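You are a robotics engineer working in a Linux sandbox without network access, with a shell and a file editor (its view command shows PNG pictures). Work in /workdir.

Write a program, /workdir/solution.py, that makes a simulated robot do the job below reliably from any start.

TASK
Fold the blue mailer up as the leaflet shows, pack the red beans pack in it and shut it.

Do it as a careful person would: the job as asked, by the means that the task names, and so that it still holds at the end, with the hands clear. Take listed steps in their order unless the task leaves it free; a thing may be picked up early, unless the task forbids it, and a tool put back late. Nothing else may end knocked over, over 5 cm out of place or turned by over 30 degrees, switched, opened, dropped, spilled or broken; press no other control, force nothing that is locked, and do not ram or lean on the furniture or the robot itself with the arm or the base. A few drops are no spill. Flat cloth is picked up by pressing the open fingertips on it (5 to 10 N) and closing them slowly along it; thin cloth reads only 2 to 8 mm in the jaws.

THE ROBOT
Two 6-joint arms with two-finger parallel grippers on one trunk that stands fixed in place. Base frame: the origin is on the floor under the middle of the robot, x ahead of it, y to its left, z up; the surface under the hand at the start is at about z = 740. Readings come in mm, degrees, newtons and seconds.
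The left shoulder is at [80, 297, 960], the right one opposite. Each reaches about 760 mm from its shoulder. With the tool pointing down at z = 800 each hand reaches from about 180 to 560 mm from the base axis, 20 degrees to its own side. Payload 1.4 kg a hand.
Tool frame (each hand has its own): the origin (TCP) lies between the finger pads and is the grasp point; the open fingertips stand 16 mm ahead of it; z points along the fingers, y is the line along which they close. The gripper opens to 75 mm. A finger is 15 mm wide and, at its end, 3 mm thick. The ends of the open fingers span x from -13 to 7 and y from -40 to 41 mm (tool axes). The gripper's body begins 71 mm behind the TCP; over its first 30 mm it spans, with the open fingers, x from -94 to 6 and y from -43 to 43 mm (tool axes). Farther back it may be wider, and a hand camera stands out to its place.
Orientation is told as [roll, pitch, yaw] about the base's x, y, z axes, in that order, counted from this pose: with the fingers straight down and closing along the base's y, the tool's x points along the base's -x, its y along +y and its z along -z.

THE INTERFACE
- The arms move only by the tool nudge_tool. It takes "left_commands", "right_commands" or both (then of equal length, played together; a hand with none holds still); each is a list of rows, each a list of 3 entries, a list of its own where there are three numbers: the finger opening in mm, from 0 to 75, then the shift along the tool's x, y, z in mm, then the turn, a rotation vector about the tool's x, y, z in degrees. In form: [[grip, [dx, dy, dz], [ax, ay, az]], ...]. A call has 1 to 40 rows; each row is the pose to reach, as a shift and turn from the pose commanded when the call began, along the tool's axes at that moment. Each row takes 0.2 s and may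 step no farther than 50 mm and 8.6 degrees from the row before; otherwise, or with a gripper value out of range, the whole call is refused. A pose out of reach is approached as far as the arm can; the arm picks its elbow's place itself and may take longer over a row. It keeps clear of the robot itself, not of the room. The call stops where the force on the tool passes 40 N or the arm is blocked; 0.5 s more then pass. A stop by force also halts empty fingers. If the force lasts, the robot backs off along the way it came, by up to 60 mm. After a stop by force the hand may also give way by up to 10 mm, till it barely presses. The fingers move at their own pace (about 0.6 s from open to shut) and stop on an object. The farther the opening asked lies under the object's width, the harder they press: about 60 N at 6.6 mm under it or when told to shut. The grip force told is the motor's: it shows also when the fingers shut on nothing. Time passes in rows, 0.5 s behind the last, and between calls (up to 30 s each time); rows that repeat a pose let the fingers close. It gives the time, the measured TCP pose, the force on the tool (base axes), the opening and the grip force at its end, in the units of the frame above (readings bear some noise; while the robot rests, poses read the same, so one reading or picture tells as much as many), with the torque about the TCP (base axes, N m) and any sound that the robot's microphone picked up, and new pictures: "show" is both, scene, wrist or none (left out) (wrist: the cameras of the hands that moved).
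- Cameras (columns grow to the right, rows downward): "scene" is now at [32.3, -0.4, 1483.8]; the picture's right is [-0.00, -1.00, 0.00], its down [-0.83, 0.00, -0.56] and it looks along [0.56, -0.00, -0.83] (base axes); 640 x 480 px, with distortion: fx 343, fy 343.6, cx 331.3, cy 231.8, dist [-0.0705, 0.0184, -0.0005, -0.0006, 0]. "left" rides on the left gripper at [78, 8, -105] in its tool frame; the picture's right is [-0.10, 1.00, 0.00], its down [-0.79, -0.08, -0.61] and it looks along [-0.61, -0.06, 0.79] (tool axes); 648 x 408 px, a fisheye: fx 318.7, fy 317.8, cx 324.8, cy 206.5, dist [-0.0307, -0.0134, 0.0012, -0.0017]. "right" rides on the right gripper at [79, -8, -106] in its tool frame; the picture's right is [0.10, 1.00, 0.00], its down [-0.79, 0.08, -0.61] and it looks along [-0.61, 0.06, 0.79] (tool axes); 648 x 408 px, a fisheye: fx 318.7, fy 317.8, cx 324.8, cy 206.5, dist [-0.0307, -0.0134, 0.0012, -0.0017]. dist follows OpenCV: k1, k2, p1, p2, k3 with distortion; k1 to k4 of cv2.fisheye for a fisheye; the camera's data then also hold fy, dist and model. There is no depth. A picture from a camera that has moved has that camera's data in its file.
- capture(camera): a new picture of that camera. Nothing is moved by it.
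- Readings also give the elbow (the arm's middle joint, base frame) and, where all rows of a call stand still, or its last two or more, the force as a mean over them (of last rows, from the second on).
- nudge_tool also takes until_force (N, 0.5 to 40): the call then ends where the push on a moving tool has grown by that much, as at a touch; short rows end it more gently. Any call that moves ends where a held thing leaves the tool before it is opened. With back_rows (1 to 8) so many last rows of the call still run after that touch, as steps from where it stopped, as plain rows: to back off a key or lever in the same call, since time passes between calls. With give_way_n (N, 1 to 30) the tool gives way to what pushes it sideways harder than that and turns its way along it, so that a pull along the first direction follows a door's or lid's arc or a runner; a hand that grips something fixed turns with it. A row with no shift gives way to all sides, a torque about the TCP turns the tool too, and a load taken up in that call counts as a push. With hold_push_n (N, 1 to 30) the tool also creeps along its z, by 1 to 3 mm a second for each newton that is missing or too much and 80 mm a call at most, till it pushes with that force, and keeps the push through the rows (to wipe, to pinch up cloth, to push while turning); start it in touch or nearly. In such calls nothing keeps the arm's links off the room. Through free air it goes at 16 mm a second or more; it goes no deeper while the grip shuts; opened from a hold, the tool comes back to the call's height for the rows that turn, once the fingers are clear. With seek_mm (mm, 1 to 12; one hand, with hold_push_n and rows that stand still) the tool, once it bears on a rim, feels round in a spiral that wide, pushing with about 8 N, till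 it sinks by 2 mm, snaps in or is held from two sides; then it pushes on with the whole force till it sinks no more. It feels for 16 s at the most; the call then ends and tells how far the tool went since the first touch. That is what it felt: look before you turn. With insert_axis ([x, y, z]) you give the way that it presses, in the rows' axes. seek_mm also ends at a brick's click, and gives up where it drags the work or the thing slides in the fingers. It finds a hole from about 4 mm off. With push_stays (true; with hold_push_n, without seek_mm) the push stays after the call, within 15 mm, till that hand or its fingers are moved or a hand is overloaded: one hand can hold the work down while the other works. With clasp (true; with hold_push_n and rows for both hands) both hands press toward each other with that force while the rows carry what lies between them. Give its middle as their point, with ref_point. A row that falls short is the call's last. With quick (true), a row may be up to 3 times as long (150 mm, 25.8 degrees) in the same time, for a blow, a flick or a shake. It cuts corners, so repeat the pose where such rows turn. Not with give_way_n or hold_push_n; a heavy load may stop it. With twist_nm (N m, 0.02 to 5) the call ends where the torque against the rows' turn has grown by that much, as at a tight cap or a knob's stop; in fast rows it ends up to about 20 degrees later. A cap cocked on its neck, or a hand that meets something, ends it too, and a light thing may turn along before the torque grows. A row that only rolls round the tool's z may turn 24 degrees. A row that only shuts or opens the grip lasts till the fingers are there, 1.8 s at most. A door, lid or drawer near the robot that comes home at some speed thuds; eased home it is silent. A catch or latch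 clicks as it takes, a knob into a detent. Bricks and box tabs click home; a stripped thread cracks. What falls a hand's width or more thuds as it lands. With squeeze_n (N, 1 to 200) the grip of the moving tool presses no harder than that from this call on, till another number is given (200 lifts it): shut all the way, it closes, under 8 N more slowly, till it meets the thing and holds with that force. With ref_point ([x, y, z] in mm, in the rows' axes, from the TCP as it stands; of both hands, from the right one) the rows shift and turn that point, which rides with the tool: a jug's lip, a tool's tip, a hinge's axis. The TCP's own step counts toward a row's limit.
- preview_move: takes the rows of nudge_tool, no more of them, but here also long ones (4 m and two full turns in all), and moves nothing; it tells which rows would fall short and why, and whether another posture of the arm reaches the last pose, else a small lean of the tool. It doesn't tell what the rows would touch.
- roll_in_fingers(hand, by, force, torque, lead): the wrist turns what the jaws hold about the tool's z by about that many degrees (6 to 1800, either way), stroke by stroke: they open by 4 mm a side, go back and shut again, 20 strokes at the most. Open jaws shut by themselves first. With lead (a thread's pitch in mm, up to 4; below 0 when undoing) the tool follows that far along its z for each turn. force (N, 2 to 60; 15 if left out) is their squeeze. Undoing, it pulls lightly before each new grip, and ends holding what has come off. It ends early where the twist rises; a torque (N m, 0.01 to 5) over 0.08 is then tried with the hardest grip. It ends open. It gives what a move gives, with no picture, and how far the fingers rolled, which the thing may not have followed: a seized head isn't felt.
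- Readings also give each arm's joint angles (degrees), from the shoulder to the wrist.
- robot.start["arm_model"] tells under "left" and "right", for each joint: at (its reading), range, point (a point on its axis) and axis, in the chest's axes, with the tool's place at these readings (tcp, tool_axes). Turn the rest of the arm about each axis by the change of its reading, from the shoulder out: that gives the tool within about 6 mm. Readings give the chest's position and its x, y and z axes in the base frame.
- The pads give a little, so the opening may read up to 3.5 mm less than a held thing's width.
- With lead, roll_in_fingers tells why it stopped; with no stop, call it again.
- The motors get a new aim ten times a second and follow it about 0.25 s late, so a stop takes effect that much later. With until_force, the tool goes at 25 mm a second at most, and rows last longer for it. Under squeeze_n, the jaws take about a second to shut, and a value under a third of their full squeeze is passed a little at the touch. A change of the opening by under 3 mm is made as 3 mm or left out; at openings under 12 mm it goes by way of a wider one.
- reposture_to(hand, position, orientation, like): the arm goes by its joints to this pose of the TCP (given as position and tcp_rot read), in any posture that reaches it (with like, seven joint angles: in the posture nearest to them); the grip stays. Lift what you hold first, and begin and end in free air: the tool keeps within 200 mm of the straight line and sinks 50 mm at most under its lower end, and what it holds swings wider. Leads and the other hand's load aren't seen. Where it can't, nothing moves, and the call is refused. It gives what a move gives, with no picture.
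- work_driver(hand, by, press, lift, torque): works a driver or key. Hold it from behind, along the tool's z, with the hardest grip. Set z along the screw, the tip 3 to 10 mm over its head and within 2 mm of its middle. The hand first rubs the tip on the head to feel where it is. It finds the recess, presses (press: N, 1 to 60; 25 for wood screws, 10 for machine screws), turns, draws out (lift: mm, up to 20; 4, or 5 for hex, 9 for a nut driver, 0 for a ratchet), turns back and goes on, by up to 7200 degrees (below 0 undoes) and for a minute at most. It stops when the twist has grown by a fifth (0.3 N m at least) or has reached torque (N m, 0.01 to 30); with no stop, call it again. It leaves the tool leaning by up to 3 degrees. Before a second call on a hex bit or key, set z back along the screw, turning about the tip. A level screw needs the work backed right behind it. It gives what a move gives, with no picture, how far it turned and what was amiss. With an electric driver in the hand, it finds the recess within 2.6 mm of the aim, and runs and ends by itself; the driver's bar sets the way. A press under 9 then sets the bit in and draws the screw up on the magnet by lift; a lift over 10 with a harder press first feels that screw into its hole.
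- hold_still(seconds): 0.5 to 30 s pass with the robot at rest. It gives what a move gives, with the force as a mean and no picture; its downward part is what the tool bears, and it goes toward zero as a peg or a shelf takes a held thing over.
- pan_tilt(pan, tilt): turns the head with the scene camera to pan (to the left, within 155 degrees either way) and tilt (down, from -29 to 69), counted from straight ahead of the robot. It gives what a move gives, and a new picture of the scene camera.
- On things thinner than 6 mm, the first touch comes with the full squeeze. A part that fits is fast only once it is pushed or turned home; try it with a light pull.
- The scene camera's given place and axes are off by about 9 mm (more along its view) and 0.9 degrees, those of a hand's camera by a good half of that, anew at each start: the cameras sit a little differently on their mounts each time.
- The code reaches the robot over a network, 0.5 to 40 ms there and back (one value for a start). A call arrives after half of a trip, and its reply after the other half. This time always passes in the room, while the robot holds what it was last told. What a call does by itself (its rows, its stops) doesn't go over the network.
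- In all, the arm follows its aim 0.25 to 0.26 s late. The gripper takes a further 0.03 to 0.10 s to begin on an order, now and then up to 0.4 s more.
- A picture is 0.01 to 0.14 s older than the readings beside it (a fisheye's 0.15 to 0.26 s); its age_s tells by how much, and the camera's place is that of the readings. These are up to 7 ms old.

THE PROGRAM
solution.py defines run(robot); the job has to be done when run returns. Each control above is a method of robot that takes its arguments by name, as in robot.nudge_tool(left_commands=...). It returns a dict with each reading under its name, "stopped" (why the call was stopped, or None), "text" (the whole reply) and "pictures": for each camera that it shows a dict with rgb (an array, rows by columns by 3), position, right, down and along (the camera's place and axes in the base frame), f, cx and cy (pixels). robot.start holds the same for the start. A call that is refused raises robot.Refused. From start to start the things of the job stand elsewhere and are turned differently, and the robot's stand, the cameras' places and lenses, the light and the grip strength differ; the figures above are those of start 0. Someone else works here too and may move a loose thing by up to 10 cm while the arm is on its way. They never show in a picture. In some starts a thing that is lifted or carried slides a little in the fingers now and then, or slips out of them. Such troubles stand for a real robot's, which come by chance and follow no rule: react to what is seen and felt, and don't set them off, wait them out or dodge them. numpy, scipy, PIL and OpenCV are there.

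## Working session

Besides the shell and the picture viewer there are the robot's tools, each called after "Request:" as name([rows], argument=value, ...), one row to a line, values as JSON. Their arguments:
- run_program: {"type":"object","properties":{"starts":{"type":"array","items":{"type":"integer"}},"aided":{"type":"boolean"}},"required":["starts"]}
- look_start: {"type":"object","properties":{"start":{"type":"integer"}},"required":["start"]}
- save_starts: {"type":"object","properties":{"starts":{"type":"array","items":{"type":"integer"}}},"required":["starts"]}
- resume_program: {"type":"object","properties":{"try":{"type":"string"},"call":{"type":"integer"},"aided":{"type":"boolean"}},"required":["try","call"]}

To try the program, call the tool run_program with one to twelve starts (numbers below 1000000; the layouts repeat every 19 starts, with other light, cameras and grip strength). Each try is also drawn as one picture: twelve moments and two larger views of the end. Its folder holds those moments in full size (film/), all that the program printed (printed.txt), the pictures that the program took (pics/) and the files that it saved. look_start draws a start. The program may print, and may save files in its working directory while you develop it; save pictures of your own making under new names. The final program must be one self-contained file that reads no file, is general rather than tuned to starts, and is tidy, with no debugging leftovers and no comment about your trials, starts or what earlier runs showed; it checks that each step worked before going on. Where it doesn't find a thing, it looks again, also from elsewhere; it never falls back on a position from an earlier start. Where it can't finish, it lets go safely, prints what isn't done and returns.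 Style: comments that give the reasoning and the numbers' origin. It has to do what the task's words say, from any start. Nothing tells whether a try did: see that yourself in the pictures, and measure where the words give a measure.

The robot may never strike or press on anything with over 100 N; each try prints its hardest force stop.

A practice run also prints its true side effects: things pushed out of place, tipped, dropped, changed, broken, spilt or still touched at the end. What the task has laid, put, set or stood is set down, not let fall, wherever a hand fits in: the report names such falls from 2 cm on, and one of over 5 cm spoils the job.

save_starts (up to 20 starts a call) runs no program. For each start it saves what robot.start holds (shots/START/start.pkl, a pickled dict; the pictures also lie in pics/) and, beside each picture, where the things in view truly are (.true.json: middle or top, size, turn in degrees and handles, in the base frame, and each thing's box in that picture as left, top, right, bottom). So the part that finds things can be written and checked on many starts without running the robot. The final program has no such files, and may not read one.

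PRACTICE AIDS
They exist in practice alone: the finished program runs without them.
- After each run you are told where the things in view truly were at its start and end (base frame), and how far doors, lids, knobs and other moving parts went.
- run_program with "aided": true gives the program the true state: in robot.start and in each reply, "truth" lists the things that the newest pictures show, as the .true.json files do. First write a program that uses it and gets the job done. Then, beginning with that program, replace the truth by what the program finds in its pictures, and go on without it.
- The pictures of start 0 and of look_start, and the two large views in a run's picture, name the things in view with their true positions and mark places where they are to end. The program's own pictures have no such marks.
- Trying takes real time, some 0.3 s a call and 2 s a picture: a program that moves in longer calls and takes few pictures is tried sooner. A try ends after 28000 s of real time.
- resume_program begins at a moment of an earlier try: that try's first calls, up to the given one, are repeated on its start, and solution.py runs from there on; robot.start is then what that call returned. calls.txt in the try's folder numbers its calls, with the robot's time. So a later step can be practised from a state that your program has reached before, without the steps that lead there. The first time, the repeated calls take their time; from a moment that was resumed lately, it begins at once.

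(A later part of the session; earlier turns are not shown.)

Request:
run_program(starts=[200,201,202,203,204,205,206,207,208,209,210,211])

```text
start 200: the program ran to its end; ended at 720 s after 255 calls; force stops 0; side effects: none; picture: runs/082_start200/film.png
truly, at the start (base frame, mm): blue mailer middle [285.0, 150.0, 741.0], turned -83.0 degrees; red beans pack middle [431.0, -176.0, 758.0], turned 60.0 degrees; blue mailer inside top [289.0, 151.0, 743.0], turned -83.0 degrees; blue mailer right inner wall middle [309.0, -47.0, 741.0], turned to 0.0 degrees (shut 90.0, open 0.0); blue mailer back wall middle [370.0, 160.0, 741.0], turned to -0.0 degrees (shut 90.0, open 0.0); blue mailer right wall top middle [305.0, -13.0, 741.0], turned to 0.0 degrees (shut 90.0, open 0.0); blue mailer left back ear middle [355.0, 278.0, 741.0], turned to 0.0 degrees (shut 90.0, open 0.0); blue mailer right outer wall middle [301.0, 21.0, 741.0], turned to -0.0 degrees (shut 90.0, open 0.0); blue mailer right front ear middle [216.0, 22.0, 741.0], turned to -0.0 degrees (shut 90.0, open 0.0); blue mailer left outer wall middle [270.0, 279.0, 741.0], turned to -0.0 degrees (shut 90.0, open 0.0); blue mailer lid middle [454.0, 170.0, 741.0], turned to -0.0 degrees (shut 90.0, open 0.0); blue mailer left lid wing middle [441.0, 280.0, 741.0], turned to 0.0 degrees (shut 90.0, open 0.0); blue mailer left wall top middle [266.0, 314.0, 741.0], turned to 0.0 degrees (shut 90.0, open 0.0); blue mailer front wall middle [201.0, 140.0, 741.0], turned to 0.0 degrees (shut 90.0, open 0.0); blue mailer right back ear middle [383.0, 42.0, 741.0], turned to 0.0 degrees (shut 90.0, open 0.0); blue mailer left front ear middle [188.0, 258.0, 741.0], turned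 to -0.0 degrees (shut 90.0, open 0.0)
truly, at the end (base frame, mm): blue mailer right wall top middle [369.0, -42.0, 805.0], turned to 79.8 degrees (shut 90.0, open 0.0); blue mailer left wall top middle [369.0, 149.0, 805.0], turned to 78.6 degrees (shut 90.0, open 0.0); blue mailer right outer wall middle [369.0, -45.0, 773.0], turned to 89.6 degrees (shut 90.0, open 0.0); blue mailer left outer wall middle [369.0, 152.0, 773.0], turned to 89.7 degrees (shut 90.0, open 0.0); blue mailer right inner wall middle [369.0, -38.0, 775.0], turned to 99.4 degrees (shut 90.0, open 0.0); blue mailer left inner wall middle [369.0, 145.0, 775.0], turned to 100.6 degrees (shut 90.0, open 0.0); blue mailer lid middle [370.0, 54.0, 802.0], turned to 91.5 degrees (shut 90.0, open 0.0); blue mailer front wall middle [315.0, 54.0, 773.0], turned to 89.3 degrees (shut 90.0, open 0.0); blue mailer tuck flap middle [318.0, 54.0, 772.0], turned to 88.1 degrees (shut 90.0, open 0.0); blue mailer back wall middle [423.0, 54.0, 773.0], turned to 91.0 degrees (shut 90.0, open 0.0); cayenne shaker middle [372.0, -451.0, 774.0], turned -90.0 degrees; carrying knob middle [282.0, -441.0, 755.0], turned -90.0 degrees; leaflet middle [704.0, 1.0, 873.0], turned -95.0 degrees; toothpick cup middle [302.0, -521.0, 774.0], turned -90.0 degrees; salt shaker middle [432.0, -521.0, 774.0], turned -90.0 degrees
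truly, parts that move: blue mailer right inner wall turns from 90 (shut) to 0 (open) degrees: 0 at the start, 0 to 154.2 on the way, 99.4 at the end; blue mailer back wall turns from 90 (shut) to 0 (open) degrees: -0 at the start, -0 to 148.1 on the way, 91 at the end; blue mailer right wall top turns from 90 (shut) to 0 (open) degrees: 0 at the start, 0 to 81.3 on the way, 79.8 at the end; blue mailer left back ear turns from 90 (shut) to 0 (open) degrees: 0 at the start, -27.8 to 157 on the way, 89.5 at the end; blue mailer right outer wall turns from 90 (shut) to 0 (open) degrees: -0 at the start, -0 to 90.5 on the way, 89.6 at the end; blue mailer right front ear turns from 90 (shut) to 0 (open) degrees: -0 at the start, -17.3 to 148.9 on the way, 89.5 at the end; blue mailer left outer wall turns from 90 (shut) to 0 (open) degrees: -0 at the start, -0.1 to 90.4 on the way, 89.7 at the end; blue mailer lid turns from 90 (shut) to 0 (open) degrees: -0 at the start, -29 to 91.5 on the way, 91.5 at the end
The mailer is folded, packed and shut.

start 201: the program ran to its end; ended at 707 s after 248 calls; force stops 0; side effects: none; picture: runs/082_start201/film.png
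truly, at the start (base frame, mm): blue mailer middle [293.0, 136.0, 741.0], turned -80.0 degrees; red beans pack middle [453.0, -151.0, 758.0], turned -135.0 degrees; blue mailer inside top [297.0, 136.0, 743.0], turned -80.0 degrees; toothpick cup middle [352.0, -471.0, 774.0], turned -90.0 degrees; carrying knob middle [332.0, -391.0, 755.0], turned -90.0 degrees; blue mailer left back ear middle [355.0, 267.0, 741.0], turned to 0.0 degrees (shut 90.0, open 0.0); cayenne shaker middle [422.0, -401.0, 774.0], turned -90.0 degrees; blue mailer back wall middle [377.0, 151.0, 741.0], turned to -0.0 degrees (shut 90.0, open 0.0); blue mailer left outer wall middle [270.0, 264.0, 741.0], turned to -0.0 degrees (shut 90.0, open 0.0); blue mailer left wall top middle [264.0, 298.0, 741.0], turned to 0.0 degrees (shut 90.0, open 0.0); blue mailer left lid wing middle [440.0, 274.0, 741.0], turned to 0.0 degrees (shut 90.0, open 0.0); blue mailer lid middle [460.0, 165.0, 741.0], turned to -0.0 degrees (shut 90.0, open 0.0); blue mailer left inner wall middle [258.0, 332.0, 741.0], turned to 0.0 degrees (shut 90.0, open 0.0); blue mailer left front ear middle [189.0, 238.0, 741.0], turned to -0.0 degrees (shut 90.0, open 0.0); blue mailer front wall middle [209.0, 121.0, 741.0], turned to -0.0 degrees (shut 90.0, open 0.0); salt shaker middle [482.0, -471.0, 774.0], turned -90.0 degrees
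truly, at the end (base frame, mm): blue mailer right wall top middle [371.0, -40.0, 805.0], turned to 79.5 degrees (shut 90.0, open 0.0); blue mailer left wall top middle [373.0, 150.0, 805.0], turned to 78.7 degrees (shut 90.0, open 0.0); blue mailer right outer wall middle [371.0, -43.0, 773.0], turned to 89.7 degrees (shut 90.0, open 0.0); blue mailer left outer wall middle [373.0, 154.0, 773.0], turned to 89.7 degrees (shut 90.0, open 0.0); blue mailer right inner wall middle [371.0, -36.0, 775.0], turned to 99.7 degrees (shut 90.0, open 0.0); blue mailer right lid wing middle [372.0, -31.0, 779.0], turned to 93.1 degrees (shut 90.0, open 0.0); blue mailer left inner wall middle [373.0, 146.0, 775.0], turned to 100.5 degrees (shut 90.0, open 0.0); blue mailer lid middle [372.0, 55.0, 802.0], turned to 91.4 degrees (shut 90.0, open 0.0); blue mailer front wall middle [317.0, 56.0, 773.0], turned to 89.2 degrees (shut 90.0, open 0.0); blue mailer tuck flap middle [320.0, 56.0, 772.0], turned to 88.2 degrees (shut 90.0, open 0.0); carrying knob middle [332.0, -391.0, 755.0], turned -90.0 degrees; cayenne shaker middle [422.0, -401.0, 774.0], turned -90.0 degrees; toothpick cup middle [352.0, -471.0, 774.0], turned -90.0 degrees; salt shaker middle [482.0, -471.0, 774.0], turned -90.0 degrees; leaflet middle [747.0, 128.0, 873.0], turned -85.0 degrees
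truly, parts that move: blue mailer left back ear turns from 90 (shut) to 0 (open) degrees: 0 at the start, -23.3 to 158.6 on the way, 89.5 at the end; blue mailer back wall turns from 90 (shut) to 0 (open) degrees: -0 at the start, -0 to 146.2 on the way, 91.2 at the end; blue mailer left outer wall turns from 90 (shut) to 0 (open) degrees: -0 at the start, -0.1 to 90.4 on the way, 89.7 at the end; blue mailer left wall top turns from 90 (shut) to 0 (open) degrees: 0 at the start, 0 to 80.3 on the way, 78.7 at the end; blue mailer left lid wing turns from 90 (shut) to 0 (open) degrees: 0 at the start, 0 to 163.4 on the way, 95.4 at the end; blue mailer lid turns from 90 (shut) to 0 (open) degrees: -0 at the start, -29.4 to 91.4 on the way, 91.4 at the end; blue mailer left inner wall turns from 90 (shut) to 0 (open) degrees: 0 at the start, 0 to 154.2 on the way, 100.5 at the end; blue mailer left front ear turns from 90 (shut) to 0 (open) degrees: -0 at the start, -15 to 150.1 on the way, 89.5 at the end
The mailer is folded, packed and shut.

start 202: the program ran to its end; ended at 769 s after 261 calls; force stops 0; side effects: none; picture: runs/082_start202/film.png
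truly, at the start (base frame, mm): blue mailer middle [370.0, 148.0, 741.0], turned -117.0 degrees; red beans pack middle [538.0, -183.0, 758.0], turned -120.0 degrees; blue mailer inside top [373.0, 146.0, 743.0], turned -117.0 degrees; toothpick cup middle [402.0, -421.0, 774.0], turned -90.0 degrees; carrying knob middle [382.0, -341.0, 755.0], turned -90.0 degrees; cayenne shaker middle [472.0, -351.0, 774.0], turned -90.0 degrees; blue mailer front wall middle [294.0, 188.0, 741.0], turned to 0.0 degrees (shut 90.0, open 0.0); blue mailer left front ear middle [350.0, 292.0, 741.0], turned to -0.0 degrees (shut 90.0, open 0.0); blue mailer left outer wall middle [430.0, 264.0, 741.0], turned to -0.0 degrees (shut 90.0, open 0.0); blue mailer left wall top middle [446.0, 295.0, 741.0], turned to 0.0 degrees (shut 90.0, open 0.0); salt shaker middle [532.0, -421.0, 774.0], turned -90.0 degrees; blue mailer right front ear middle [240.0, 82.0, 741.0], turned to -0.0 degrees (shut 90.0, open 0.0); blue mailer left inner wall middle [462.0, 325.0, 741.0], turned to 0.0 degrees (shut 90.0, open 0.0); blue mailer back wall middle [446.0, 109.0, 741.0], turned to -0.0 degrees (shut 90.0, open 0.0); blue mailer left back ear middle [499.0, 215.0, 741.0], turned to 0.0 degrees (shut 90.0, open 0.0); blue mailer right outer wall middle [310.0, 33.0, 741.0], turned to -0.0 degrees (shut 90.0, open 0.0)
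truly, at the end (base frame, mm): blue mailer left wall top middle [374.0, 149.0, 805.0], turned to 78.8 degrees (shut 90.0, open 0.0); blue mailer right wall top middle [372.0, -41.0, 805.0], turned to 79.4 degrees (shut 90.0, open 0.0); blue mailer left outer wall middle [374.0, 153.0, 773.0], turned to 89.7 degrees (shut 90.0, open 0.0); blue mailer right outer wall middle [372.0, -44.0, 773.0], turned to 89.7 degrees (shut 90.0, open 0.0); blue mailer left inner wall middle [374.0, 145.0, 775.0], turned to 100.4 degrees (shut 90.0, open 0.0); blue mailer right inner wall middle [372.0, -37.0, 775.0], turned to 99.8 degrees (shut 90.0, open 0.0); blue mailer right lid wing middle [374.0, -31.0, 779.0], turned to 94.4 degrees (shut 90.0, open 0.0); blue mailer lid middle [374.0, 54.0, 802.0], turned to 91.4 degrees (shut 90.0, open 0.0); blue mailer front wall middle [319.0, 55.0, 773.0], turned to 89.3 degrees (shut 90.0, open 0.0); blue mailer tuck flap middle [322.0, 55.0, 772.0], turned to 88.2 degrees (shut 90.0, open 0.0); blue mailer back wall middle [427.0, 54.0, 773.0], turned to 91.1 degrees (shut 90.0, open 0.0); carrying knob middle [382.0, -341.0, 755.0], turned -90.0 degrees; cayenne shaker middle [472.0, -351.0, 774.0], turned -90.0 degrees; toothpick cup middle [402.0, -421.0, 774.0], turned -90.0 degrees; salt shaker middle [532.0, -421.0, 774.0], turned -90.0 degrees
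truly, parts that move: blue mailer front wall turns from 90 (shut) to 0 (open) degrees: 0 at the start, 0 to 143.8 on the way, 89.3 at the end; blue mailer left front ear turns from 90 (shut) to 0 (open) degrees: -0 at the start, -16.3 to 149.6 on the way, 89.5 at the end; blue mailer left outer wall turns from 90 (shut) to 0 (open) degrees: -0 at the start, -0.1 to 90.5 on the way, 89.7 at the end; blue mailer left wall top turns from 90 (shut) to 0 (open) degrees: 0 at the start, 0 to 80.2 on the way, 78.8 at the end; blue mailer right front ear turns from 90 (shut) to 0 (open) degrees: -0 at the start, -16.3 to 148.6 on the way, 89.5 at the end; blue mailer left inner wall turns from 90 (shut) to 0 (open) degrees: 0 at the start, 0 to 154.2 on the way, 100.4 at the end; blue mailer back wall turns from 90 (shut) to 0 (open) degrees: -0 at the start, -0 to 148.5 on the way, 91.1 at the end; blue mailer left back ear turns from 90 (shut) to 0 (open) degrees: 0 at the start, -28.7 to 160.3 on the way, 89.5 at the end
The mailer is folded, packed and shut.

start 203: the program ran to its end; ended at 1168 s after 503 calls; force stops 1, the hardest at 55 N; side effects: none; picture: runs/082_start203/film.png
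truly, at the start (base frame, mm): blue mailer middle [281.0, 134.0, 741.0], turned -85.0 degrees; red beans pack middle [412.0, -143.0, 758.0], turned 114.0 degrees; blue mailer inside top [285.0, 135.0, 743.0], turned -85.0 degrees; toothpick cup middle [352.0, -421.0, 774.0], turned -90.0 degrees; carrying knob middle [332.0, -341.0, 755.0], turned -90.0 degrees; blue mailer left outer wall middle [269.0, 264.0, 741.0], turned to -0.0 degrees (shut 90.0, open 0.0); blue mailer left back ear middle [354.0, 260.0, 741.0], turned to 0.0 degrees (shut 90.0, open 0.0); blue mailer left wall top middle [266.0, 298.0, 741.0], turned to 0.0 degrees (shut 90.0, open 0.0); cayenne shaker middle [422.0, -351.0, 774.0], turned -90.0 degrees; blue mailer left inner wall middle [263.0, 333.0, 741.0], turned to 0.0 degrees (shut 90.0, open 0.0); blue mailer left front ear middle [186.0, 245.0, 741.0], turned to -0.0 degrees (shut 90.0, open 0.0); blue mailer back wall middle [366.0, 142.0, 741.0], turned to -0.0 degrees (shut 90.0, open 0.0); salt shaker middle [482.0, -421.0, 774.0], turned -90.0 degrees; blue mailer left lid wing middle [440.0, 259.0, 741.0], turned to 0.0 degrees (shut 90.0, open 0.0); blue mailer front wall middle [196.0, 127.0, 741.0], turned to -0.0 degrees (shut 90.0, open 0.0); blue mailer lid middle [450.0, 150.0, 741.0], turned to -0.0 degrees (shut 90.0, open 0.0)
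truly, at the end (base frame, mm): blue mailer middle [400.0, 59.0, 741.0], turned -86.0 degrees; red beans pack middle [381.0, 57.0, 761.0], turned 94.0 degrees; blue mailer inside top [404.0, 59.0, 743.0], turned -86.0 degrees; blue mailer left lid wing middle [418.0, 169.0, 849.0], turned to 20.3 degrees (shut 90.0, open 0.0); blue mailer right lid wing middle [418.0, -26.0, 842.0], turned to 92.7 degrees (shut 90.0, open 0.0); blue mailer left inner wall middle [391.0, 176.0, 798.0], turned to 87.7 degrees (shut 90.0, open 0.0); blue mailer left wall top middle [389.0, 205.0, 786.0], turned to 35.8 degrees (shut 90.0, open 0.0); blue mailer right wall top middle [406.0, -36.0, 805.0], turned to 78.1 degrees (shut 90.0, open 0.0); blue mailer tuck flap middle [389.0, 58.0, 882.0], turned to 103.3 degrees (shut 90.0, open 0.0); blue mailer left front ear middle [362.0, 152.0, 772.0], turned to 89.2 degrees (shut 90.0, open 0.0); blue mailer right front ear middle [375.0, -38.0, 772.0], turned to 89.5 degrees (shut 90.0, open 0.0); blue mailer left outer wall middle [391.0, 181.0, 762.0], turned to 40.9 degrees (shut 90.0, open 0.0); blue mailer right outer wall middle [406.0, -40.0, 773.0], turned to 89.7 degrees (shut 90.0, open 0.0); blue mailer right inner wall middle [406.0, -33.0, 775.0], turned to 101.1 degrees (shut 90.0, open 0.0); blue mailer lid middle [433.0, 61.0, 852.0], turned to 26.9 degrees (shut 90.0, open 0.0); blue mailer right back ear middle [437.0, -34.0, 772.0], turned to 89.5 degrees (shut 90.0, open 0.0)
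truly, parts that move: blue mailer left outer wall turns from 90 (shut) to 0 (open) degrees: -0 at the start, -0.1 to 90.4 on the way, 40.9 at the end; blue mailer left back ear turns from 90 (shut) to 0 (open) degrees: 0 at the start, -16.9 to 159.7 on the way, 90.8 at the end; blue mailer left wall top turns from 90 (shut) to 0 (open) degrees: 0 at the start, 0 to 80.5 on the way, 35.8 at the end; blue mailer left inner wall turns from 90 (shut) to 0 (open) degrees: 0 at the start, 0 to 154.2 on the way, 87.7 at the end; blue mailer left front ear turns from 90 (shut) to 0 (open) degrees: -0 at the start, -13.3 to 153.3 on the way, 89.2 at the end; blue mailer back wall turns from 90 (shut) to 0 (open) degrees: -0 at the start, -0 to 143.8 on the way, 88.3 at the end; blue mailer left lid wing turns from 90 (shut) to 0 (open) degrees: 0 at the start, 0 to 160.1 on the way, 20.3 at the end; blue mailer front wall turns from 90 (shut) to 0 (open) degrees: -0 at the start, -0 to 142.8 on the way, 88.7 at the end
Mishap: stopped in row 12 (left hand): the force on the tool passed its limit at 55 N (the readings are from after the stop); the commanded pose is now the measured one
Mishap: a row fell short
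Stopped because it failed to shut the lid. Not done: shutting the mailer

start 204: the program ran to its end; ended at 725 s after 254 calls; force stops 0; side effects: none; picture: runs/082_start204/film.png
truly, at the start (base frame, mm): blue mailer middle [374.0, 299.0, 741.0], turned -60.0 degrees; red beans pack middle [482.0, -130.0, 758.0], turned 19.0 degrees; blue mailer inside top [378.0, 301.0, 743.0], turned -60.0 degrees; toothpick cup middle [352.0, -371.0, 774.0], turned -90.0 degrees; carrying knob middle [332.0, -291.0, 755.0], turned -90.0 degrees; blue mailer left outer wall middle [310.0, 412.0, 741.0], turned to -0.0 degrees (shut 90.0, open 0.0); blue mailer left front ear middle [242.0, 360.0, 741.0], turned to -0.0 degrees (shut 90.0, open 0.0); cayenne shaker middle [422.0, -301.0, 774.0], turned -90.0 degrees; blue mailer left wall top middle [292.0, 442.0, 741.0], turned to 0.0 degrees (shut 90.0, open 0.0); blue mailer left inner wall middle [275.0, 472.0, 741.0], turned to 0.0 degrees (shut 90.0, open 0.0); blue mailer front wall middle [300.0, 257.0, 741.0], turned to 0.0 degrees (shut 90.0, open 0.0); blue mailer left back ear middle [388.0, 444.0, 741.0], turned to 0.0 degrees (shut 90.0, open 0.0); salt shaker middle [482.0, -371.0, 774.0], turned -90.0 degrees; blue mailer back wall middle [448.0, 342.0, 741.0], turned to -0.0 degrees (shut 90.0, open 0.0); blue mailer left lid wing middle [467.0, 479.0, 741.0], turned to 0.0 degrees (shut 90.0, open 0.0); blue mailer right front ear middle [360.0, 154.0, 741.0], turned to -0.0 degrees (shut 90.0, open 0.0)
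truly, at the end (base frame, mm): blue mailer right wall top middle [367.0, -36.0, 805.0], turned to 79.6 degrees (shut 90.0, open 0.0); blue mailer left wall top middle [367.0, 154.0, 805.0], turned to 78.9 degrees (shut 90.0, open 0.0); blue mailer right outer wall middle [367.0, -40.0, 773.0], turned to 89.6 degrees (shut 90.0, open 0.0); blue mailer left outer wall middle [367.0, 157.0, 773.0], turned to 89.7 degrees (shut 90.0, open 0.0); blue mailer right inner wall middle [367.0, -33.0, 775.0], turned to 99.6 degrees (shut 90.0, open 0.0); blue mailer left inner wall middle [367.0, 150.0, 775.0], turned to 100.3 degrees (shut 90.0, open 0.0); blue mailer left lid wing middle [368.0, 144.0, 779.0], turned to 95.8 degrees (shut 90.0, open 0.0); carrying knob middle [332.0, -291.0, 755.0], turned -90.0 degrees; blue mailer lid middle [367.0, 59.0, 802.0], turned to 91.5 degrees (shut 90.0, open 0.0); cayenne shaker middle [422.0, -301.0, 774.0], turned -90.0 degrees; blue mailer front wall middle [312.0, 59.0, 773.0], turned to 89.3 degrees (shut 90.0, open 0.0); blue mailer tuck flap middle [315.0, 59.0, 772.0], turned to 88.1 degrees (shut 90.0, open 0.0); blue mailer back wall middle [420.0, 59.0, 773.0], turned to 91.1 degrees (shut 90.0, open 0.0); toothpick cup middle [352.0, -371.0, 774.0], turned -90.0 degrees; salt shaker middle [482.0, -371.0, 774.0], turned -90.0 degrees; leaflet middle [742.0, 290.0, 873.0], turned -91.0 degrees
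truly, parts that move: blue mailer left outer wall turns from 90 (shut) to 0 (open) degrees: -0 at the start, -0.1 to 90.4 on the way, 89.7 at the end; blue mailer left front ear turns from 90 (shut) to 0 (open) degrees: -0 at the start, -10.4 to 151.6 on the way, 89.5 at the end; blue mailer left wall top turns from 90 (shut) to 0 (open) degrees: 0 at the start, 0 to 80.3 on the way, 78.9 at the end; blue mailer left inner wall turns from 90 (shut) to 0 (open) degrees: 0 at the start, 0 to 154.2 on the way, 100.3 at the end; blue mailer front wall turns from 90 (shut) to 0 (open) degrees: 0 at the start, 0 to 141.4 on the way, 89.3 at the end; blue mailer left back ear turns from 90 (shut) to 0 (open) degrees: 0 at the start, -28.3 to 159.4 on the way, 89.5 at the end; blue mailer back wall turns from 90 (shut) to 0 (open) degrees: -0 at the start, -0 to 148.4 on the way, 91.1 at the end; blue mailer left lid wing turns from 90 (shut) to 0 (open) degrees: 0 at the start, 0 to 165.1 on the way, 95.8 at the end
The mailer is folded, packed and shut.

start 205: the program ran to its end; ended at 721 s after 255 calls; force stops 0; side effects: none; picture: runs/082_start205/film.png
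truly, at the start (base frame, mm): blue mailer middle [471.0, 140.0, 741.0], turned -74.0 degrees; red beans pack middle [515.0, -162.0, 758.0], turned -169.0 degrees; blue mailer inside top [475.0, 141.0, 743.0], turned -74.0 degrees; toothpick cup middle [452.0, -421.0, 774.0], turned -90.0 degrees; carrying knob middle [432.0, -341.0, 755.0], turned -90.0 degrees; blue mailer left front ear middle [357.0, 230.0, 741.0], turned to -0.0 degrees (shut 90.0, open 0.0); blue mailer left outer wall middle [434.0, 264.0, 741.0], turned to -0.0 degrees (shut 90.0, open 0.0); blue mailer left wall top middle [425.0, 298.0, 741.0], turned to 0.0 degrees (shut 90.0, open 0.0); blue mailer front wall middle [390.0, 115.0, 741.0], turned to 0.0 degrees (shut 90.0, open 0.0); blue mailer left inner wall middle [415.0, 330.0, 741.0], turned to 0.0 degrees (shut 90.0, open 0.0); cayenne shaker middle [522.0, -351.0, 774.0], turned -90.0 degrees; blue mailer left back ear middle [518.0, 277.0, 741.0], turned to 0.0 degrees (shut 90.0, open 0.0); salt shaker middle [582.0, -421.0, 774.0], turned -90.0 degrees; blue mailer back wall middle [553.0, 164.0, 741.0], turned to -0.0 degrees (shut 90.0, open 0.0); blue mailer right front ear middle [424.0, 2.0, 741.0], turned to -0.0 degrees (shut 90.0, open 0.0); blue mailer right outer wall middle [508.0, 15.0, 741.0], turned to -0.0 degrees (shut 90.0, open 0.0)
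truly, at the end (base frame, mm): blue mailer left wall top middle [376.0, 144.0, 805.0], turned to 79.0 degrees (shut 90.0, open 0.0); blue mailer right wall top middle [377.0, -46.0, 805.0], turned to 79.1 degrees (shut 90.0, open 0.0); blue mailer left outer wall middle [376.0, 148.0, 773.0], turned to 89.7 degrees (shut 90.0, open 0.0); blue mailer right outer wall middle [377.0, -49.0, 773.0], turned to 89.7 degrees (shut 90.0, open 0.0); blue mailer left inner wall middle [376.0, 141.0, 775.0], turned to 100.3 degrees (shut 90.0, open 0.0); blue mailer right inner wall middle [377.0, -42.0, 775.0], turned to 100.2 degrees (shut 90.0, open 0.0); blue mailer lid middle [377.0, 49.0, 802.0], turned to 91.5 degrees (shut 90.0, open 0.0); blue mailer front wall middle [322.0, 49.0, 773.0], turned to 89.3 degrees (shut 90.0, open 0.0); blue mailer tuck flap middle [325.0, 49.0, 772.0], turned to 88.1 degrees (shut 90.0, open 0.0); blue mailer back wall middle [430.0, 50.0, 773.0], turned to 91.0 degrees (shut 90.0, open 0.0); carrying knob middle [432.0, -341.0, 755.0], turned -90.0 degrees; cayenne shaker middle [522.0, -351.0, 774.0], turned -90.0 degrees; toothpick cup middle [452.0, -421.0, 774.0], turned -90.0 degrees; salt shaker middle [582.0, -421.0, 774.0], turned -90.0 degrees
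truly, parts that move: blue mailer left front ear turns from 90 (shut) to 0 (open) degrees: -0 at the start, -15.3 to 150.6 on the way, 89.5 at the end; blue mailer left outer wall turns from 90 (shut) to 0 (open) degrees: -0 at the start, -0.1 to 90.5 on the way, 89.7 at the end; blue mailer left wall top turns from 90 (shut) to 0 (open) degrees: 0 at the start, 0 to 80.3 on the way, 79 at the end; blue mailer front wall turns from 90 (shut) to 0 (open) degrees: 0 at the start, 0 to 143.6 on the way, 89.3 at the end; blue mailer left inner wall turns from 90 (shut) to 0 (open) degrees: 0 at the start, 0 to 154.2 on the way, 100.3 at the end; blue mailer left back ear turns from 90 (shut) to 0 (open) degrees: 0 at the start, -23.2 to 160.3 on the way, 89.5 at the end; blue mailer back wall turns from 90 (shut) to 0 (open) degrees: -0 at the start, -0 to 146.1 on the way, 91 at the end; blue mailer right front ear turns from 90 (shut) to 0 (open) degrees: -0 at the start, -15.9 to 149.3 on the way, 89.5 at the end
The mailer is folded, packed and shut.

start 206: the program ran to its end; ended at 774 s after 263 calls; force stops 0; side effects: none; picture: runs/082_start206/film.png
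truly, at the start (base frame, mm): blue mailer middle [404.0, 289.0, 741.0], turned -116.0 degrees; red beans pack middle [386.0, -95.0, 758.0], turned 2.0 degrees; blue mailer inside top [408.0, 288.0, 743.0], turned -116.0 degrees; blue mailer front wall middle [327.0, 327.0, 741.0], turned to 0.0 degrees (shut 90.0, open 0.0); toothpick cup middle [452.0, -371.0, 774.0], turned -90.0 degrees; carrying knob middle [432.0, -291.0, 755.0], turned -90.0 degrees; blue mailer right front ear middle [277.0, 219.0, 741.0], turned to -0.0 degrees (shut 90.0, open 0.0); blue mailer left front ear middle [380.0, 433.0, 741.0], turned to -0.0 degrees (shut 90.0, open 0.0); blue mailer right outer wall middle [348.0, 172.0, 741.0], turned to -0.0 degrees (shut 90.0, open 0.0); cayenne shaker middle [522.0, -301.0, 774.0], turned -90.0 degrees; blue mailer left outer wall middle [461.0, 406.0, 741.0], turned to -0.0 degrees (shut 90.0, open 0.0); blue mailer right wall top middle [332.0, 141.0, 741.0], turned to 0.0 degrees (shut 90.0, open 0.0); blue mailer back wall middle [481.0, 252.0, 741.0], turned to -0.0 degrees (shut 90.0, open 0.0); blue mailer left wall top middle [476.0, 438.0, 741.0], turned to 0.0 degrees (shut 90.0, open 0.0); blue mailer right inner wall middle [317.0, 110.0, 741.0], turned to 0.0 degrees (shut 90.0, open 0.0); salt shaker middle [582.0, -371.0, 774.0], turned -90.0 degrees
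truly, at the end (base frame, mm): blue mailer right wall top middle [371.0, -40.0, 805.0], turned to 79.0 degrees (shut 90.0, open 0.0); blue mailer left wall top middle [368.0, 150.0, 805.0], turned to 79.1 degrees (shut 90.0, open 0.0); blue mailer right outer wall middle [371.0, -44.0, 773.0], turned to 89.7 degrees (shut 90.0, open 0.0); blue mailer right inner wall middle [371.0, -37.0, 775.0], turned to 100.2 degrees (shut 90.0, open 0.0); blue mailer left outer wall middle [368.0, 153.0, 773.0], turned to 89.7 degrees (shut 90.0, open 0.0); blue mailer right lid wing middle [372.0, -31.0, 779.0], turned to 93.9 degrees (shut 90.0, open 0.0); blue mailer left inner wall middle [368.0, 146.0, 775.0], turned to 100.1 degrees (shut 90.0, open 0.0); blue mailer lid middle [370.0, 55.0, 802.0], turned to 91.5 degrees (shut 90.0, open 0.0); carrying knob middle [432.0, -291.0, 755.0], turned -90.0 degrees; blue mailer front wall middle [315.0, 54.0, 773.0], turned to 89.3 degrees (shut 90.0, open 0.0); blue mailer tuck flap middle [318.0, 54.0, 772.0], turned to 88.1 degrees (shut 90.0, open 0.0); blue mailer back wall middle [423.0, 56.0, 773.0], turned to 91.0 degrees (shut 90.0, open 0.0); cayenne shaker middle [522.0, -301.0, 774.0], turned -90.0 degrees; toothpick cup middle [452.0, -371.0, 774.0], turned -90.0 degrees; salt shaker middle [582.0, -371.0, 774.0], turned -90.0 degrees
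truly, parts that move: blue mailer front wall turns from 90 (shut) to 0 (open) degrees: 0 at the start, 0 to 144.3 on the way, 89.3 at the end; blue mailer right front ear turns from 90 (shut) to 0 (open) degrees: -0 at the start, -17.5 to 149.8 on the way, 89.5 at the end; blue mailer left front ear turns from 90 (shut) to 0 (open) degrees: -0 at the start, -17.5 to 152 on the way, 89.5 at the end; blue mailer right outer wall turns from 90 (shut) to 0 (open) degrees: -0 at the start, -0 to 90.5 on the way, 89.7 at the end; blue mailer left outer wall turns from 90 (shut) to 0 (open) degrees: -0 at the start, -0.1 to 90.5 on the way, 89.7 at the end; blue mailer right wall top turns from 90 (shut) to 0 (open) degrees: 0 at the start, -0.2 to 80.7 on the way, 79 at the end; blue mailer back wall turns from 90 (shut) to 0 (open) degrees: -0 at the start, -0 to 148.5 on the way, 91 at the end; blue mailer left wall top turns from 90 (shut) to 0 (open) degrees: 0 at the start, 0 to 80.5 on the way, 79.1 at the end
The mailer is folded, packed and shut.

start 207: the program ran to its end; ended at 716 s after 254 calls; force stops 0; side effects: none; picture: runs/082_start207/film.png
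truly, at the start (base frame, mm): blue mailer middle [364.0, 163.0, 741.0], turned -99.0 degrees; red beans pack middle [421.0, -106.0, 758.0], turned -126.0 degrees; blue mailer inside top [368.0, 162.0, 743.0], turned -99.0 degrees; toothpick cup middle [402.0, -421.0, 774.0], turned -90.0 degrees; carrying knob middle [382.0, -341.0, 755.0], turned -90.0 degrees; cayenne shaker middle [472.0, -351.0, 774.0], turned -90.0 degrees; salt shaker middle [532.0, -421.0, 774.0], turned -90.0 degrees; blue mailer front wall middle [279.0, 176.0, 741.0], turned to 0.0 degrees (shut 90.0, open 0.0); blue mailer left front ear middle [299.0, 293.0, 741.0], turned to -0.0 degrees (shut 90.0, open 0.0); blue mailer left outer wall middle [384.0, 291.0, 741.0], turned to -0.0 degrees (shut 90.0, open 0.0); blue mailer left wall top middle [389.0, 326.0, 741.0], turned to 0.0 degrees (shut 90.0, open 0.0); blue mailer back wall middle [448.0, 149.0, 741.0], turned to -0.0 degrees (shut 90.0, open 0.0); blue mailer left back ear middle [465.0, 267.0, 741.0], turned to 0.0 degrees (shut 90.0, open 0.0); blue mailer left inner wall middle [395.0, 359.0, 741.0], turned to 0.0 degrees (shut 90.0, open 0.0); blue mailer right front ear middle [262.0, 59.0, 741.0], turned to -0.0 degrees (shut 90.0, open 0.0); blue mailer right outer wall middle [343.0, 34.0, 741.0], turned to -0.0 degrees (shut 90.0, open 0.0)
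truly, at the end (base frame, mm): blue mailer right wall top middle [371.0, -40.0, 805.0], turned to 79.4 degrees (shut 90.0, open 0.0); blue mailer left wall top middle [372.0, 150.0, 805.0], turned to 78.6 degrees (shut 90.0, open 0.0); blue mailer right outer wall middle [371.0, -44.0, 773.0], turned to 89.7 degrees (shut 90.0, open 0.0); blue mailer left outer wall middle [372.0, 153.0, 773.0], turned to 89.7 degrees (shut 90.0, open 0.0); blue mailer right inner wall middle [371.0, -37.0, 775.0], turned to 99.8 degrees (shut 90.0, open 0.0); blue mailer left inner wall middle [372.0, 146.0, 775.0], turned to 100.6 degrees (shut 90.0, open 0.0); blue mailer right lid wing middle [373.0, -31.0, 779.0], turned to 93.5 degrees (shut 90.0, open 0.0); blue mailer lid middle [372.0, 55.0, 802.0], turned to 91.5 degrees (shut 90.0, open 0.0); blue mailer front wall middle [317.0, 55.0, 773.0], turned to 89.3 degrees (shut 90.0, open 0.0); blue mailer tuck flap middle [320.0, 55.0, 772.0], turned to 88.1 degrees (shut 90.0, open 0.0); blue mailer back wall middle [425.0, 55.0, 773.0], turned to 91.1 degrees (shut 90.0, open 0.0); carrying knob middle [382.0, -341.0, 755.0], turned -90.0 degrees; cayenne shaker middle [472.0, -351.0, 774.0], turned -90.0 degrees; toothpick cup middle [402.0, -421.0, 774.0], turned -90.0 degrees; salt shaker middle [532.0, -421.0, 774.0], turned -90.0 degrees
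truly, parts that move: blue mailer front wall turns from 90 (shut) to 0 (open) degrees: 0 at the start, 0 to 143.4 on the way, 89.3 at the end; blue mailer left front ear turns from 90 (shut) to 0 (open) degrees: -0 at the start, -14.7 to 149.3 on the way, 90 at the end; blue mailer left outer wall turns from 90 (shut) to 0 (open) degrees: -0 at the start, -0.1 to 90.4 on the way, 89.7 at the end; blue mailer left wall top turns from 90 (shut) to 0 (open) degrees: 0 at the start, 0 to 80.2 on the way, 78.6 at the end; blue mailer back wall turns from 90 (shut) to 0 (open) degrees: -0 at the start, -0 to 145.6 on the way, 91.1 at the end; blue mailer left back ear turns from 90 (shut) to 0 (open) degrees: 0 at the start, -21.8 to 157.9 on the way, 89.5 at the end; blue mailer left inner wall turns from 90 (shut) to 0 (open) degrees: 0 at the start, 0 to 154.2 on the way, 100.6 at the end; blue mailer right front ear turns from 90 (shut) to 0 (open) degrees: -0 at the start, -14.7 to 146.6 on the way, 89.5 at the end
The mailer is folded, packed and shut.

start 208: the program ran to its end; ended at 750 s after 270 calls; force stops 1, the hardest at 40 N; side effects: none; picture: runs/082_start208/film.png
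truly, at the start (base frame, mm): blue mailer middle [321.0, 96.0, 741.0], turned -74.0 degrees; red beans pack middle [412.0, -306.0, 758.0], turned -111.0 degrees; blue mailer inside top [325.0, 97.0, 743.0], turned -74.0 degrees; blue mailer right inner wall middle [375.0, -96.0, 741.0], turned to 0.0 degrees (shut 90.0, open 0.0); blue mailer right wall top middle [366.0, -63.0, 741.0], turned to 0.0 degrees (shut 90.0, open 0.0); blue mailer right front ear middle [272.0, -41.0, 741.0], turned to -0.0 degrees (shut 90.0, open 0.0); blue mailer right outer wall middle [356.0, -29.0, 741.0], turned to -0.0 degrees (shut 90.0, open 0.0); blue mailer right back ear middle [434.0, 4.0, 741.0], turned to 0.0 degrees (shut 90.0, open 0.0); blue mailer front wall middle [239.0, 73.0, 741.0], turned to 0.0 degrees (shut 90.0, open 0.0); blue mailer left outer wall middle [287.0, 221.0, 741.0], turned to -0.0 degrees (shut 90.0, open 0.0); blue mailer left front ear middle [209.0, 188.0, 741.0], turned to -0.0 degrees (shut 90.0, open 0.0); blue mailer back wall middle [404.0, 119.0, 741.0], turned to -0.0 degrees (shut 90.0, open 0.0); blue mailer left wall top middle [277.0, 255.0, 741.0], turned to 0.0 degrees (shut 90.0, open 0.0); blue mailer left back ear middle [371.0, 233.0, 741.0], turned to 0.0 degrees (shut 90.0, open 0.0); blue mailer left inner wall middle [268.0, 288.0, 741.0], turned to 0.0 degrees (shut 90.0, open 0.0); blue mailer right lid wing middle [514.0, 35.0, 741.0], turned to 0.0 degrees (shut 90.0, open 0.0)
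truly, at the end (base frame, mm): blue mailer right wall top middle [372.0, -44.0, 805.0], turned to 78.9 degrees (shut 90.0, open 0.0); blue mailer left wall top middle [385.0, 146.0, 805.0], turned to 78.9 degrees (shut 90.0, open 0.0); blue mailer right outer wall middle [372.0, -48.0, 773.0], turned to 89.7 degrees (shut 90.0, open 0.0); blue mailer left outer wall middle [386.0, 149.0, 773.0], turned to 89.7 degrees (shut 90.0, open 0.0); blue mailer right inner wall middle [372.0, -41.0, 775.0], turned to 100.3 degrees (shut 90.0, open 0.0); blue mailer left inner wall middle [385.0, 142.0, 775.0], turned to 100.3 degrees (shut 90.0, open 0.0); blue mailer lid middle [379.0, 51.0, 802.0], turned to 91.5 degrees (shut 90.0, open 0.0); blue mailer front wall middle [324.0, 54.0, 773.0], turned to 89.3 degrees (shut 90.0, open 0.0); blue mailer back wall middle [432.0, 47.0, 773.0], turned to 91.0 degrees (shut 90.0, open 0.0); carrying knob middle [332.0, -491.0, 755.0], turned -90.0 degrees; cayenne shaker middle [422.0, -501.0, 774.0], turned -90.0 degrees; leaflet middle [745.0, -26.0, 873.0], turned -88.0 degrees
truly, parts that move: blue mailer right inner wall turns from 90 (shut) to 0 (open) degrees: 0 at the start, 0 to 154.2 on the way, 100.3 at the end; blue mailer right wall top turns from 90 (shut) to 0 (open) degrees: 0 at the start, 0 to 80.3 on the way, 78.9 at the end; blue mailer right front ear turns from 90 (shut) to 0 (open) degrees: -0 at the start, -12.5 to 148.1 on the way, 89.5 at the end; blue mailer right outer wall turns from 90 (shut) to 0 (open) degrees: -0 at the start, -0 to 90.5 on the way, 89.7 at the end; blue mailer right back ear turns from 90 (shut) to 0 (open) degrees: 0 at the start, -22.1 to 157.5 on the way, 89.5 at the end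; blue mailer front wall turns from 90 (shut) to 0 (open) degrees: 0 at the start, 0 to 142.4 on the way, 89.3 at the end; blue mailer left outer wall turns from 90 (shut) to 0 (open) degrees: -0 at the start, -0.1 to 90.4 on the way, 89.7 at the end; blue mailer left front ear turns from 90 (shut) to 0 (open) degrees: -0 at the start, -12.5 to 153.2 on the way, 89.5 at the end
Mishap: stopped in row 4 (right hand): the force on the tool passed its limit at 40 N (the readings are from after the stop); the commanded pose is now the measured one
The mailer is folded, packed and shut.

start 209: the program ran to its end; ended at 717 s after 250 calls; force stops 0; side effects: none; picture: runs/082_start209/film.png
truly, at the start (base frame, mm): blue mailer middle [393.0, 253.0, 741.0], turned -82.0 degrees; red beans pack middle [492.0, -127.0, 758.0], turned -146.0 degrees; blue mailer inside top [397.0, 254.0, 743.0], turned -82.0 degrees; carrying knob middle [382.0, -341.0, 755.0], turned -90.0 degrees; toothpick cup middle [402.0, -421.0, 774.0], turned -90.0 degrees; cayenne shaker middle [472.0, -351.0, 774.0], turned -90.0 degrees; salt shaker middle [532.0, -421.0, 774.0], turned -90.0 degrees; blue mailer front wall middle [309.0, 241.0, 741.0], turned to 0.0 degrees (shut 90.0, open 0.0); blue mailer left front ear middle [293.0, 359.0, 741.0], turned to -0.0 degrees (shut 90.0, open 0.0); blue mailer left outer wall middle [375.0, 382.0, 741.0], turned to -0.0 degrees (shut 90.0, open 0.0); blue mailer left wall top middle [370.0, 416.0, 741.0], turned to 0.0 degrees (shut 90.0, open 0.0); blue mailer left inner wall middle [365.0, 450.0, 741.0], turned to 0.0 degrees (shut 90.0, open 0.0); blue mailer left back ear middle [460.0, 382.0, 741.0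], turned to 0.0 degrees (shut 90.0, open 0.0); blue mailer back wall middle [478.0, 265.0, 741.0], turned to -0.0 degrees (shut 90.0, open 0.0); blue mailer right front ear middle [327.0, 124.0, 741.0], turned to -0.0 degrees (shut 90.0, open 0.0); blue mailer right outer wall middle [411.0, 124.0, 741.0], turned to -0.0 degrees (shut 90.0, open 0.0)
truly, at the end (base frame, mm): blue mailer right wall top middle [368.0, -40.0, 805.0], turned to 78.9 degrees (shut 90.0, open 0.0); blue mailer left wall top middle [370.0, 150.0, 805.0], turned to 79.6 degrees (shut 90.0, open 0.0); blue mailer right outer wall middle [368.0, -44.0, 773.0], turned to 89.7 degrees (shut 90.0, open 0.0); blue mailer right inner wall middle [368.0, -37.0, 775.0], turned to 100.3 degrees (shut 90.0, open 0.0); blue mailer left outer wall middle [370.0, 153.0, 773.0], turned to 89.6 degrees (shut 90.0, open 0.0); blue mailer left inner wall middle [370.0, 146.0, 775.0], turned to 99.6 degrees (shut 90.0, open 0.0); blue mailer lid middle [369.0, 55.0, 802.0], turned to 91.5 degrees (shut 90.0, open 0.0); blue mailer front wall middle [315.0, 55.0, 773.0], turned to 89.3 degrees (shut 90.0, open 0.0); blue mailer tuck flap middle [318.0, 55.0, 772.0], turned to 88.1 degrees (shut 90.0, open 0.0); blue mailer back wall middle [422.0, 54.0, 773.0], turned to 91.0 degrees (shut 90.0, open 0.0); carrying knob middle [382.0, -341.0, 755.0], turned -90.0 degrees; cayenne shaker middle [472.0, -351.0, 774.0], turned -90.0 degrees; toothpick cup middle [402.0, -421.0, 774.0], turned -90.0 degrees; salt shaker middle [532.0, -421.0, 774.0], turned -90.0 degrees
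truly, parts that move: blue mailer front wall turns from 90 (shut) to 0 (open) degrees: 0 at the start, 0 to 143.8 on the way, 89.3 at the end; blue mailer left front ear turns from 90 (shut) to 0 (open) degrees: -0 at the start, -16.2 to 149.5 on the way, 89.8 at the end; blue mailer left outer wall turns from 90 (shut) to 0 (open) degrees: -0 at the start, -0.1 to 90.4 on the way, 89.6 at the end; blue mailer left wall top turns from 90 (shut) to 0 (open) degrees: 0 at the start, 0 to 81.2 on the way, 79.6 at the end; blue mailer left inner wall turns from 90 (shut) to 0 (open) degrees: 0 at the start, 0 to 154.2 on the way, 99.6 at the end; blue mailer left back ear turns from 90 (shut) to 0 (open) degrees: 0 at the start, -27.9 to 154.8 on the way, 89.5 at the end; blue mailer back wall turns from 90 (shut) to 0 (open) degrees: -0 at the start, -0 to 148.3 on the way, 91 at the end; blue mailer right front ear turns from 90 (shut) to 0 (open) degrees: -0 at the start, -16.2 to 147.8 on the way, 89.5 at the end
The mailer is folded, packed and shut.

start 210: the program ran to its end; ended at 738 s after 259 calls; force stops 1, the hardest at 40 N; side effects: none; picture: runs/082_start210/film.png
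truly, at the start (base frame, mm): blue mailer middle [235.0, 17.0, 741.0], turned -95.0 degrees; red beans pack middle [430.0, -180.0, 758.0], turned -151.0 degrees; blue mailer inside top [239.0, 17.0, 743.0], turned -95.0 degrees; blue mailer left outer wall middle [248.0, 147.0, 741.0], turned to -0.0 degrees (shut 90.0, open 0.0); blue mailer left back ear middle [330.0, 128.0, 741.0], turned to 0.0 degrees (shut 90.0, open 0.0); blue mailer back wall middle [321.0, 9.0, 741.0], turned to -0.0 degrees (shut 90.0, open 0.0); blue mailer left wall top middle [251.0, 182.0, 741.0], turned to 0.0 degrees (shut 90.0, open 0.0); blue mailer left front ear middle [163.0, 144.0, 741.0], turned to -0.0 degrees (shut 90.0, open 0.0); blue mailer front wall middle [150.0, 25.0, 741.0], turned to -0.0 degrees (shut 90.0, open 0.0); blue mailer right back ear middle [308.0, -109.0, 741.0], turned to 0.0 degrees (shut 90.0, open 0.0); blue mailer left inner wall middle [254.0, 216.0, 741.0], turned to 0.0 degrees (shut 90.0, open 0.0); blue mailer right wall top middle [220.0, -147.0, 741.0], turned to 0.0 degrees (shut 90.0, open 0.0); blue mailer right outer wall middle [223.0, -112.0, 741.0], turned to -0.0 degrees (shut 90.0, open 0.0); blue mailer right inner wall middle [217.0, -181.0, 741.0], turned to 0.0 degrees (shut 90.0, open 0.0); blue mailer right lid wing middle [394.0, -108.0, 741.0], turned to 0.0 degrees (shut 90.0, open 0.0); blue mailer left lid wing middle [415.0, 111.0, 741.0], turned to 0.0 degrees (shut 90.0, open 0.0)
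truly, at the end (base frame, mm): blue mailer right wall top middle [372.0, -45.0, 805.0], turned to 78.2 degrees (shut 90.0, open 0.0); blue mailer left wall top middle [382.0, 145.0, 805.0], turned to 78.5 degrees (shut 90.0, open 0.0); blue mailer right outer wall middle [372.0, -49.0, 773.0], turned to 89.7 degrees (shut 90.0, open 0.0); blue mailer left outer wall middle [382.0, 148.0, 773.0], turned to 89.7 degrees (shut 90.0, open 0.0); blue mailer right inner wall middle [372.0, -42.0, 775.0], turned to 101.0 degrees (shut 90.0, open 0.0); blue mailer left inner wall middle [381.0, 141.0, 775.0], turned to 100.7 degrees (shut 90.0, open 0.0); blue mailer lid middle [377.0, 50.0, 802.0], turned to 91.4 degrees (shut 90.0, open 0.0); blue mailer front wall middle [322.0, 52.0, 773.0], turned to 89.3 degrees (shut 90.0, open 0.0); blue mailer tuck flap middle [325.0, 52.0, 772.0], turned to 88.1 degrees (shut 90.0, open 0.0); blue mailer back wall middle [430.0, 47.0, 773.0], turned to 91.1 degrees (shut 90.0, open 0.0); cayenne shaker middle [372.0, -451.0, 774.0], turned -90.0 degrees; carrying knob middle [282.0, -441.0, 755.0], turned -90.0 degrees; leaflet middle [704.0, 101.0, 873.0], turned -90.0 degrees; toothpick cup middle [302.0, -521.0, 774.0], turned -90.0 degrees; salt shaker middle [432.0, -521.0, 774.0], turned -90.0 degrees
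truly, parts that move: blue mailer left outer wall turns from 90 (shut) to 0 (open) degrees: -0 at the start, -0.1 to 90.4 on the way, 89.7 at the end; blue mailer left back ear turns from 90 (shut) to 0 (open) degrees: 0 at the start, -19.2 to 156.4 on the way, 89.5 at the end; blue mailer back wall turns from 90 (shut) to 0 (open) degrees: -0 at the start, -0 to 144.7 on the way, 91.1 at the end; blue mailer left wall top turns from 90 (shut) to 0 (open) degrees: 0 at the start, 0 to 80.2 on the way, 78.5 at the end; blue mailer left front ear turns from 90 (shut) to 0 (open) degrees: -0 at the start, -12.9 to 151.2 on the way, 89.5 at the end; blue mailer front wall turns from 90 (shut) to 0 (open) degrees: -0 at the start, -0 to 142.6 on the way, 89.3 at the end; blue mailer right back ear turns from 90 (shut) to 0 (open) degrees: 0 at the start, -19.2 to 156.9 on the way, 89.5 at the end; blue mailer left inner wall turns from 90 (shut) to 0 (open) degrees: 0 at the start, 0 to 154.2 on the way, 100.7 at the end
Mishap: stopped in row 3 (left hand): the force on the tool passed its limit at 40 N (the readings are from after the stop); the commanded pose is now the measured one
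The mailer is folded, packed and shut.

start 211: the program ran to its end; ended at 721 s after 251 calls; force stops 0; side effects: none; picture: runs/082_start211/film.png
truly, at the start (base frame, mm): blue mailer middle [304.0, 165.0, 741.0], turned -78.0 degrees; red beans pack middle [460.0, -93.0, 758.0], turned -95.0 degrees; blue mailer inside top [308.0, 166.0, 743.0], turned -78.0 degrees; blue mailer left outer wall middle [276.0, 292.0, 741.0], turned to -0.0 degrees (shut 90.0, open 0.0); blue mailer left wall top middle [268.0, 326.0, 741.0], turned to 0.0 degrees (shut 90.0, open 0.0); blue mailer left back ear middle [360.0, 299.0, 741.0], turned to 0.0 degrees (shut 90.0, open 0.0); blue mailer left inner wall middle [261.0, 359.0, 741.0], turned to 0.0 degrees (shut 90.0, open 0.0); toothpick cup middle [352.0, -421.0, 774.0], turned -90.0 degrees; blue mailer left front ear middle [196.0, 263.0, 741.0], turned to -0.0 degrees (shut 90.0, open 0.0); carrying knob middle [332.0, -341.0, 755.0], turned -90.0 degrees; blue mailer back wall middle [387.0, 183.0, 741.0], turned to -0.0 degrees (shut 90.0, open 0.0); blue mailer left lid wing middle [446.0, 309.0, 741.0], turned to 0.0 degrees (shut 90.0, open 0.0); cayenne shaker middle [422.0, -351.0, 774.0], turned -90.0 degrees; blue mailer front wall middle [221.0, 146.0, 741.0], turned to 0.0 degrees (shut 90.0, open 0.0); blue mailer lid middle [469.0, 202.0, 741.0], turned to -0.0 degrees (shut 90.0, open 0.0); salt shaker middle [482.0, -421.0, 774.0], turned -90.0 degrees
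truly, at the end (base frame, mm): blue mailer right wall top middle [372.0, -43.0, 805.0], turned to 78.8 degrees (shut 90.0, open 0.0); blue mailer left wall top middle [375.0, 148.0, 805.0], turned to 78.8 degrees (shut 90.0, open 0.0); blue mailer right outer wall middle [372.0, -46.0, 773.0], turned to 89.7 degrees (shut 90.0, open 0.0); blue mailer left outer wall middle [375.0, 151.0, 773.0], turned to 89.7 degrees (shut 90.0, open 0.0); blue mailer right inner wall middle [372.0, -39.0, 775.0], turned to 100.4 degrees (shut 90.0, open 0.0); blue mailer right lid wing middle [374.0, -32.0, 779.0], turned to 95.7 degrees (shut 90.0, open 0.0); blue mailer left inner wall middle [375.0, 144.0, 775.0], turned to 100.5 degrees (shut 90.0, open 0.0); blue mailer left lid wing middle [376.0, 138.0, 779.0], turned to 92.6 degrees (shut 90.0, open 0.0); blue mailer lid middle [374.0, 53.0, 802.0], turned to 91.5 degrees (shut 90.0, open 0.0); blue mailer front wall middle [319.0, 53.0, 773.0], turned to 89.3 degrees (shut 90.0, open 0.0); blue mailer tuck flap middle [322.0, 53.0, 772.0], turned to 88.1 degrees (shut 90.0, open 0.0); blue mailer back wall middle [427.0, 52.0, 773.0], turned to 91.0 degrees (shut 90.0, open 0.0); carrying knob middle [332.0, -341.0, 755.0], turned -90.0 degrees; cayenne shaker middle [422.0, -351.0, 774.0], turned -90.0 degrees; toothpick cup middle [352.0, -421.0, 774.0], turned -90.0 degrees; salt shaker middle [482.0, -421.0, 774.0], turned -90.0 degrees
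truly, parts that move: blue mailer left outer wall turns from 90 (shut) to 0 (open) degrees: -0 at the start, -0.1 to 90.5 on the way, 89.7 at the end; blue mailer left wall top turns from 90 (shut) to 0 (open) degrees: 0 at the start, 0 to 80.5 on the way, 78.8 at the end; blue mailer left back ear turns from 90 (shut) to 0 (open) degrees: 0 at the start, -16.2 to 155 on the way, 89.5 at the end; blue mailer left inner wall turns from 90 (shut) to 0 (open) degrees: 0 at the start, 0 to 154.2 on the way, 100.5 at the end; blue mailer left front ear turns from 90 (shut) to 0 (open) degrees: -0 at the start, -14.7 to 152.5 on the way, 89.5 at the end; blue mailer back wall turns from 90 (shut) to 0 (open) degrees: -0 at the start, -0 to 143.6 on the way, 91 at the end; blue mailer left lid wing turns from 90 (shut) to 0 (open) degrees: 0 at the start, 0 to 158.9 on the way, 92.6 at the end; blue mailer front wall turns from 90 (shut) to 0 (open) degrees: 0 at the start, 0 to 143.5 on the way, 89.3 at the end
The mailer is folded, packed and shut.
```

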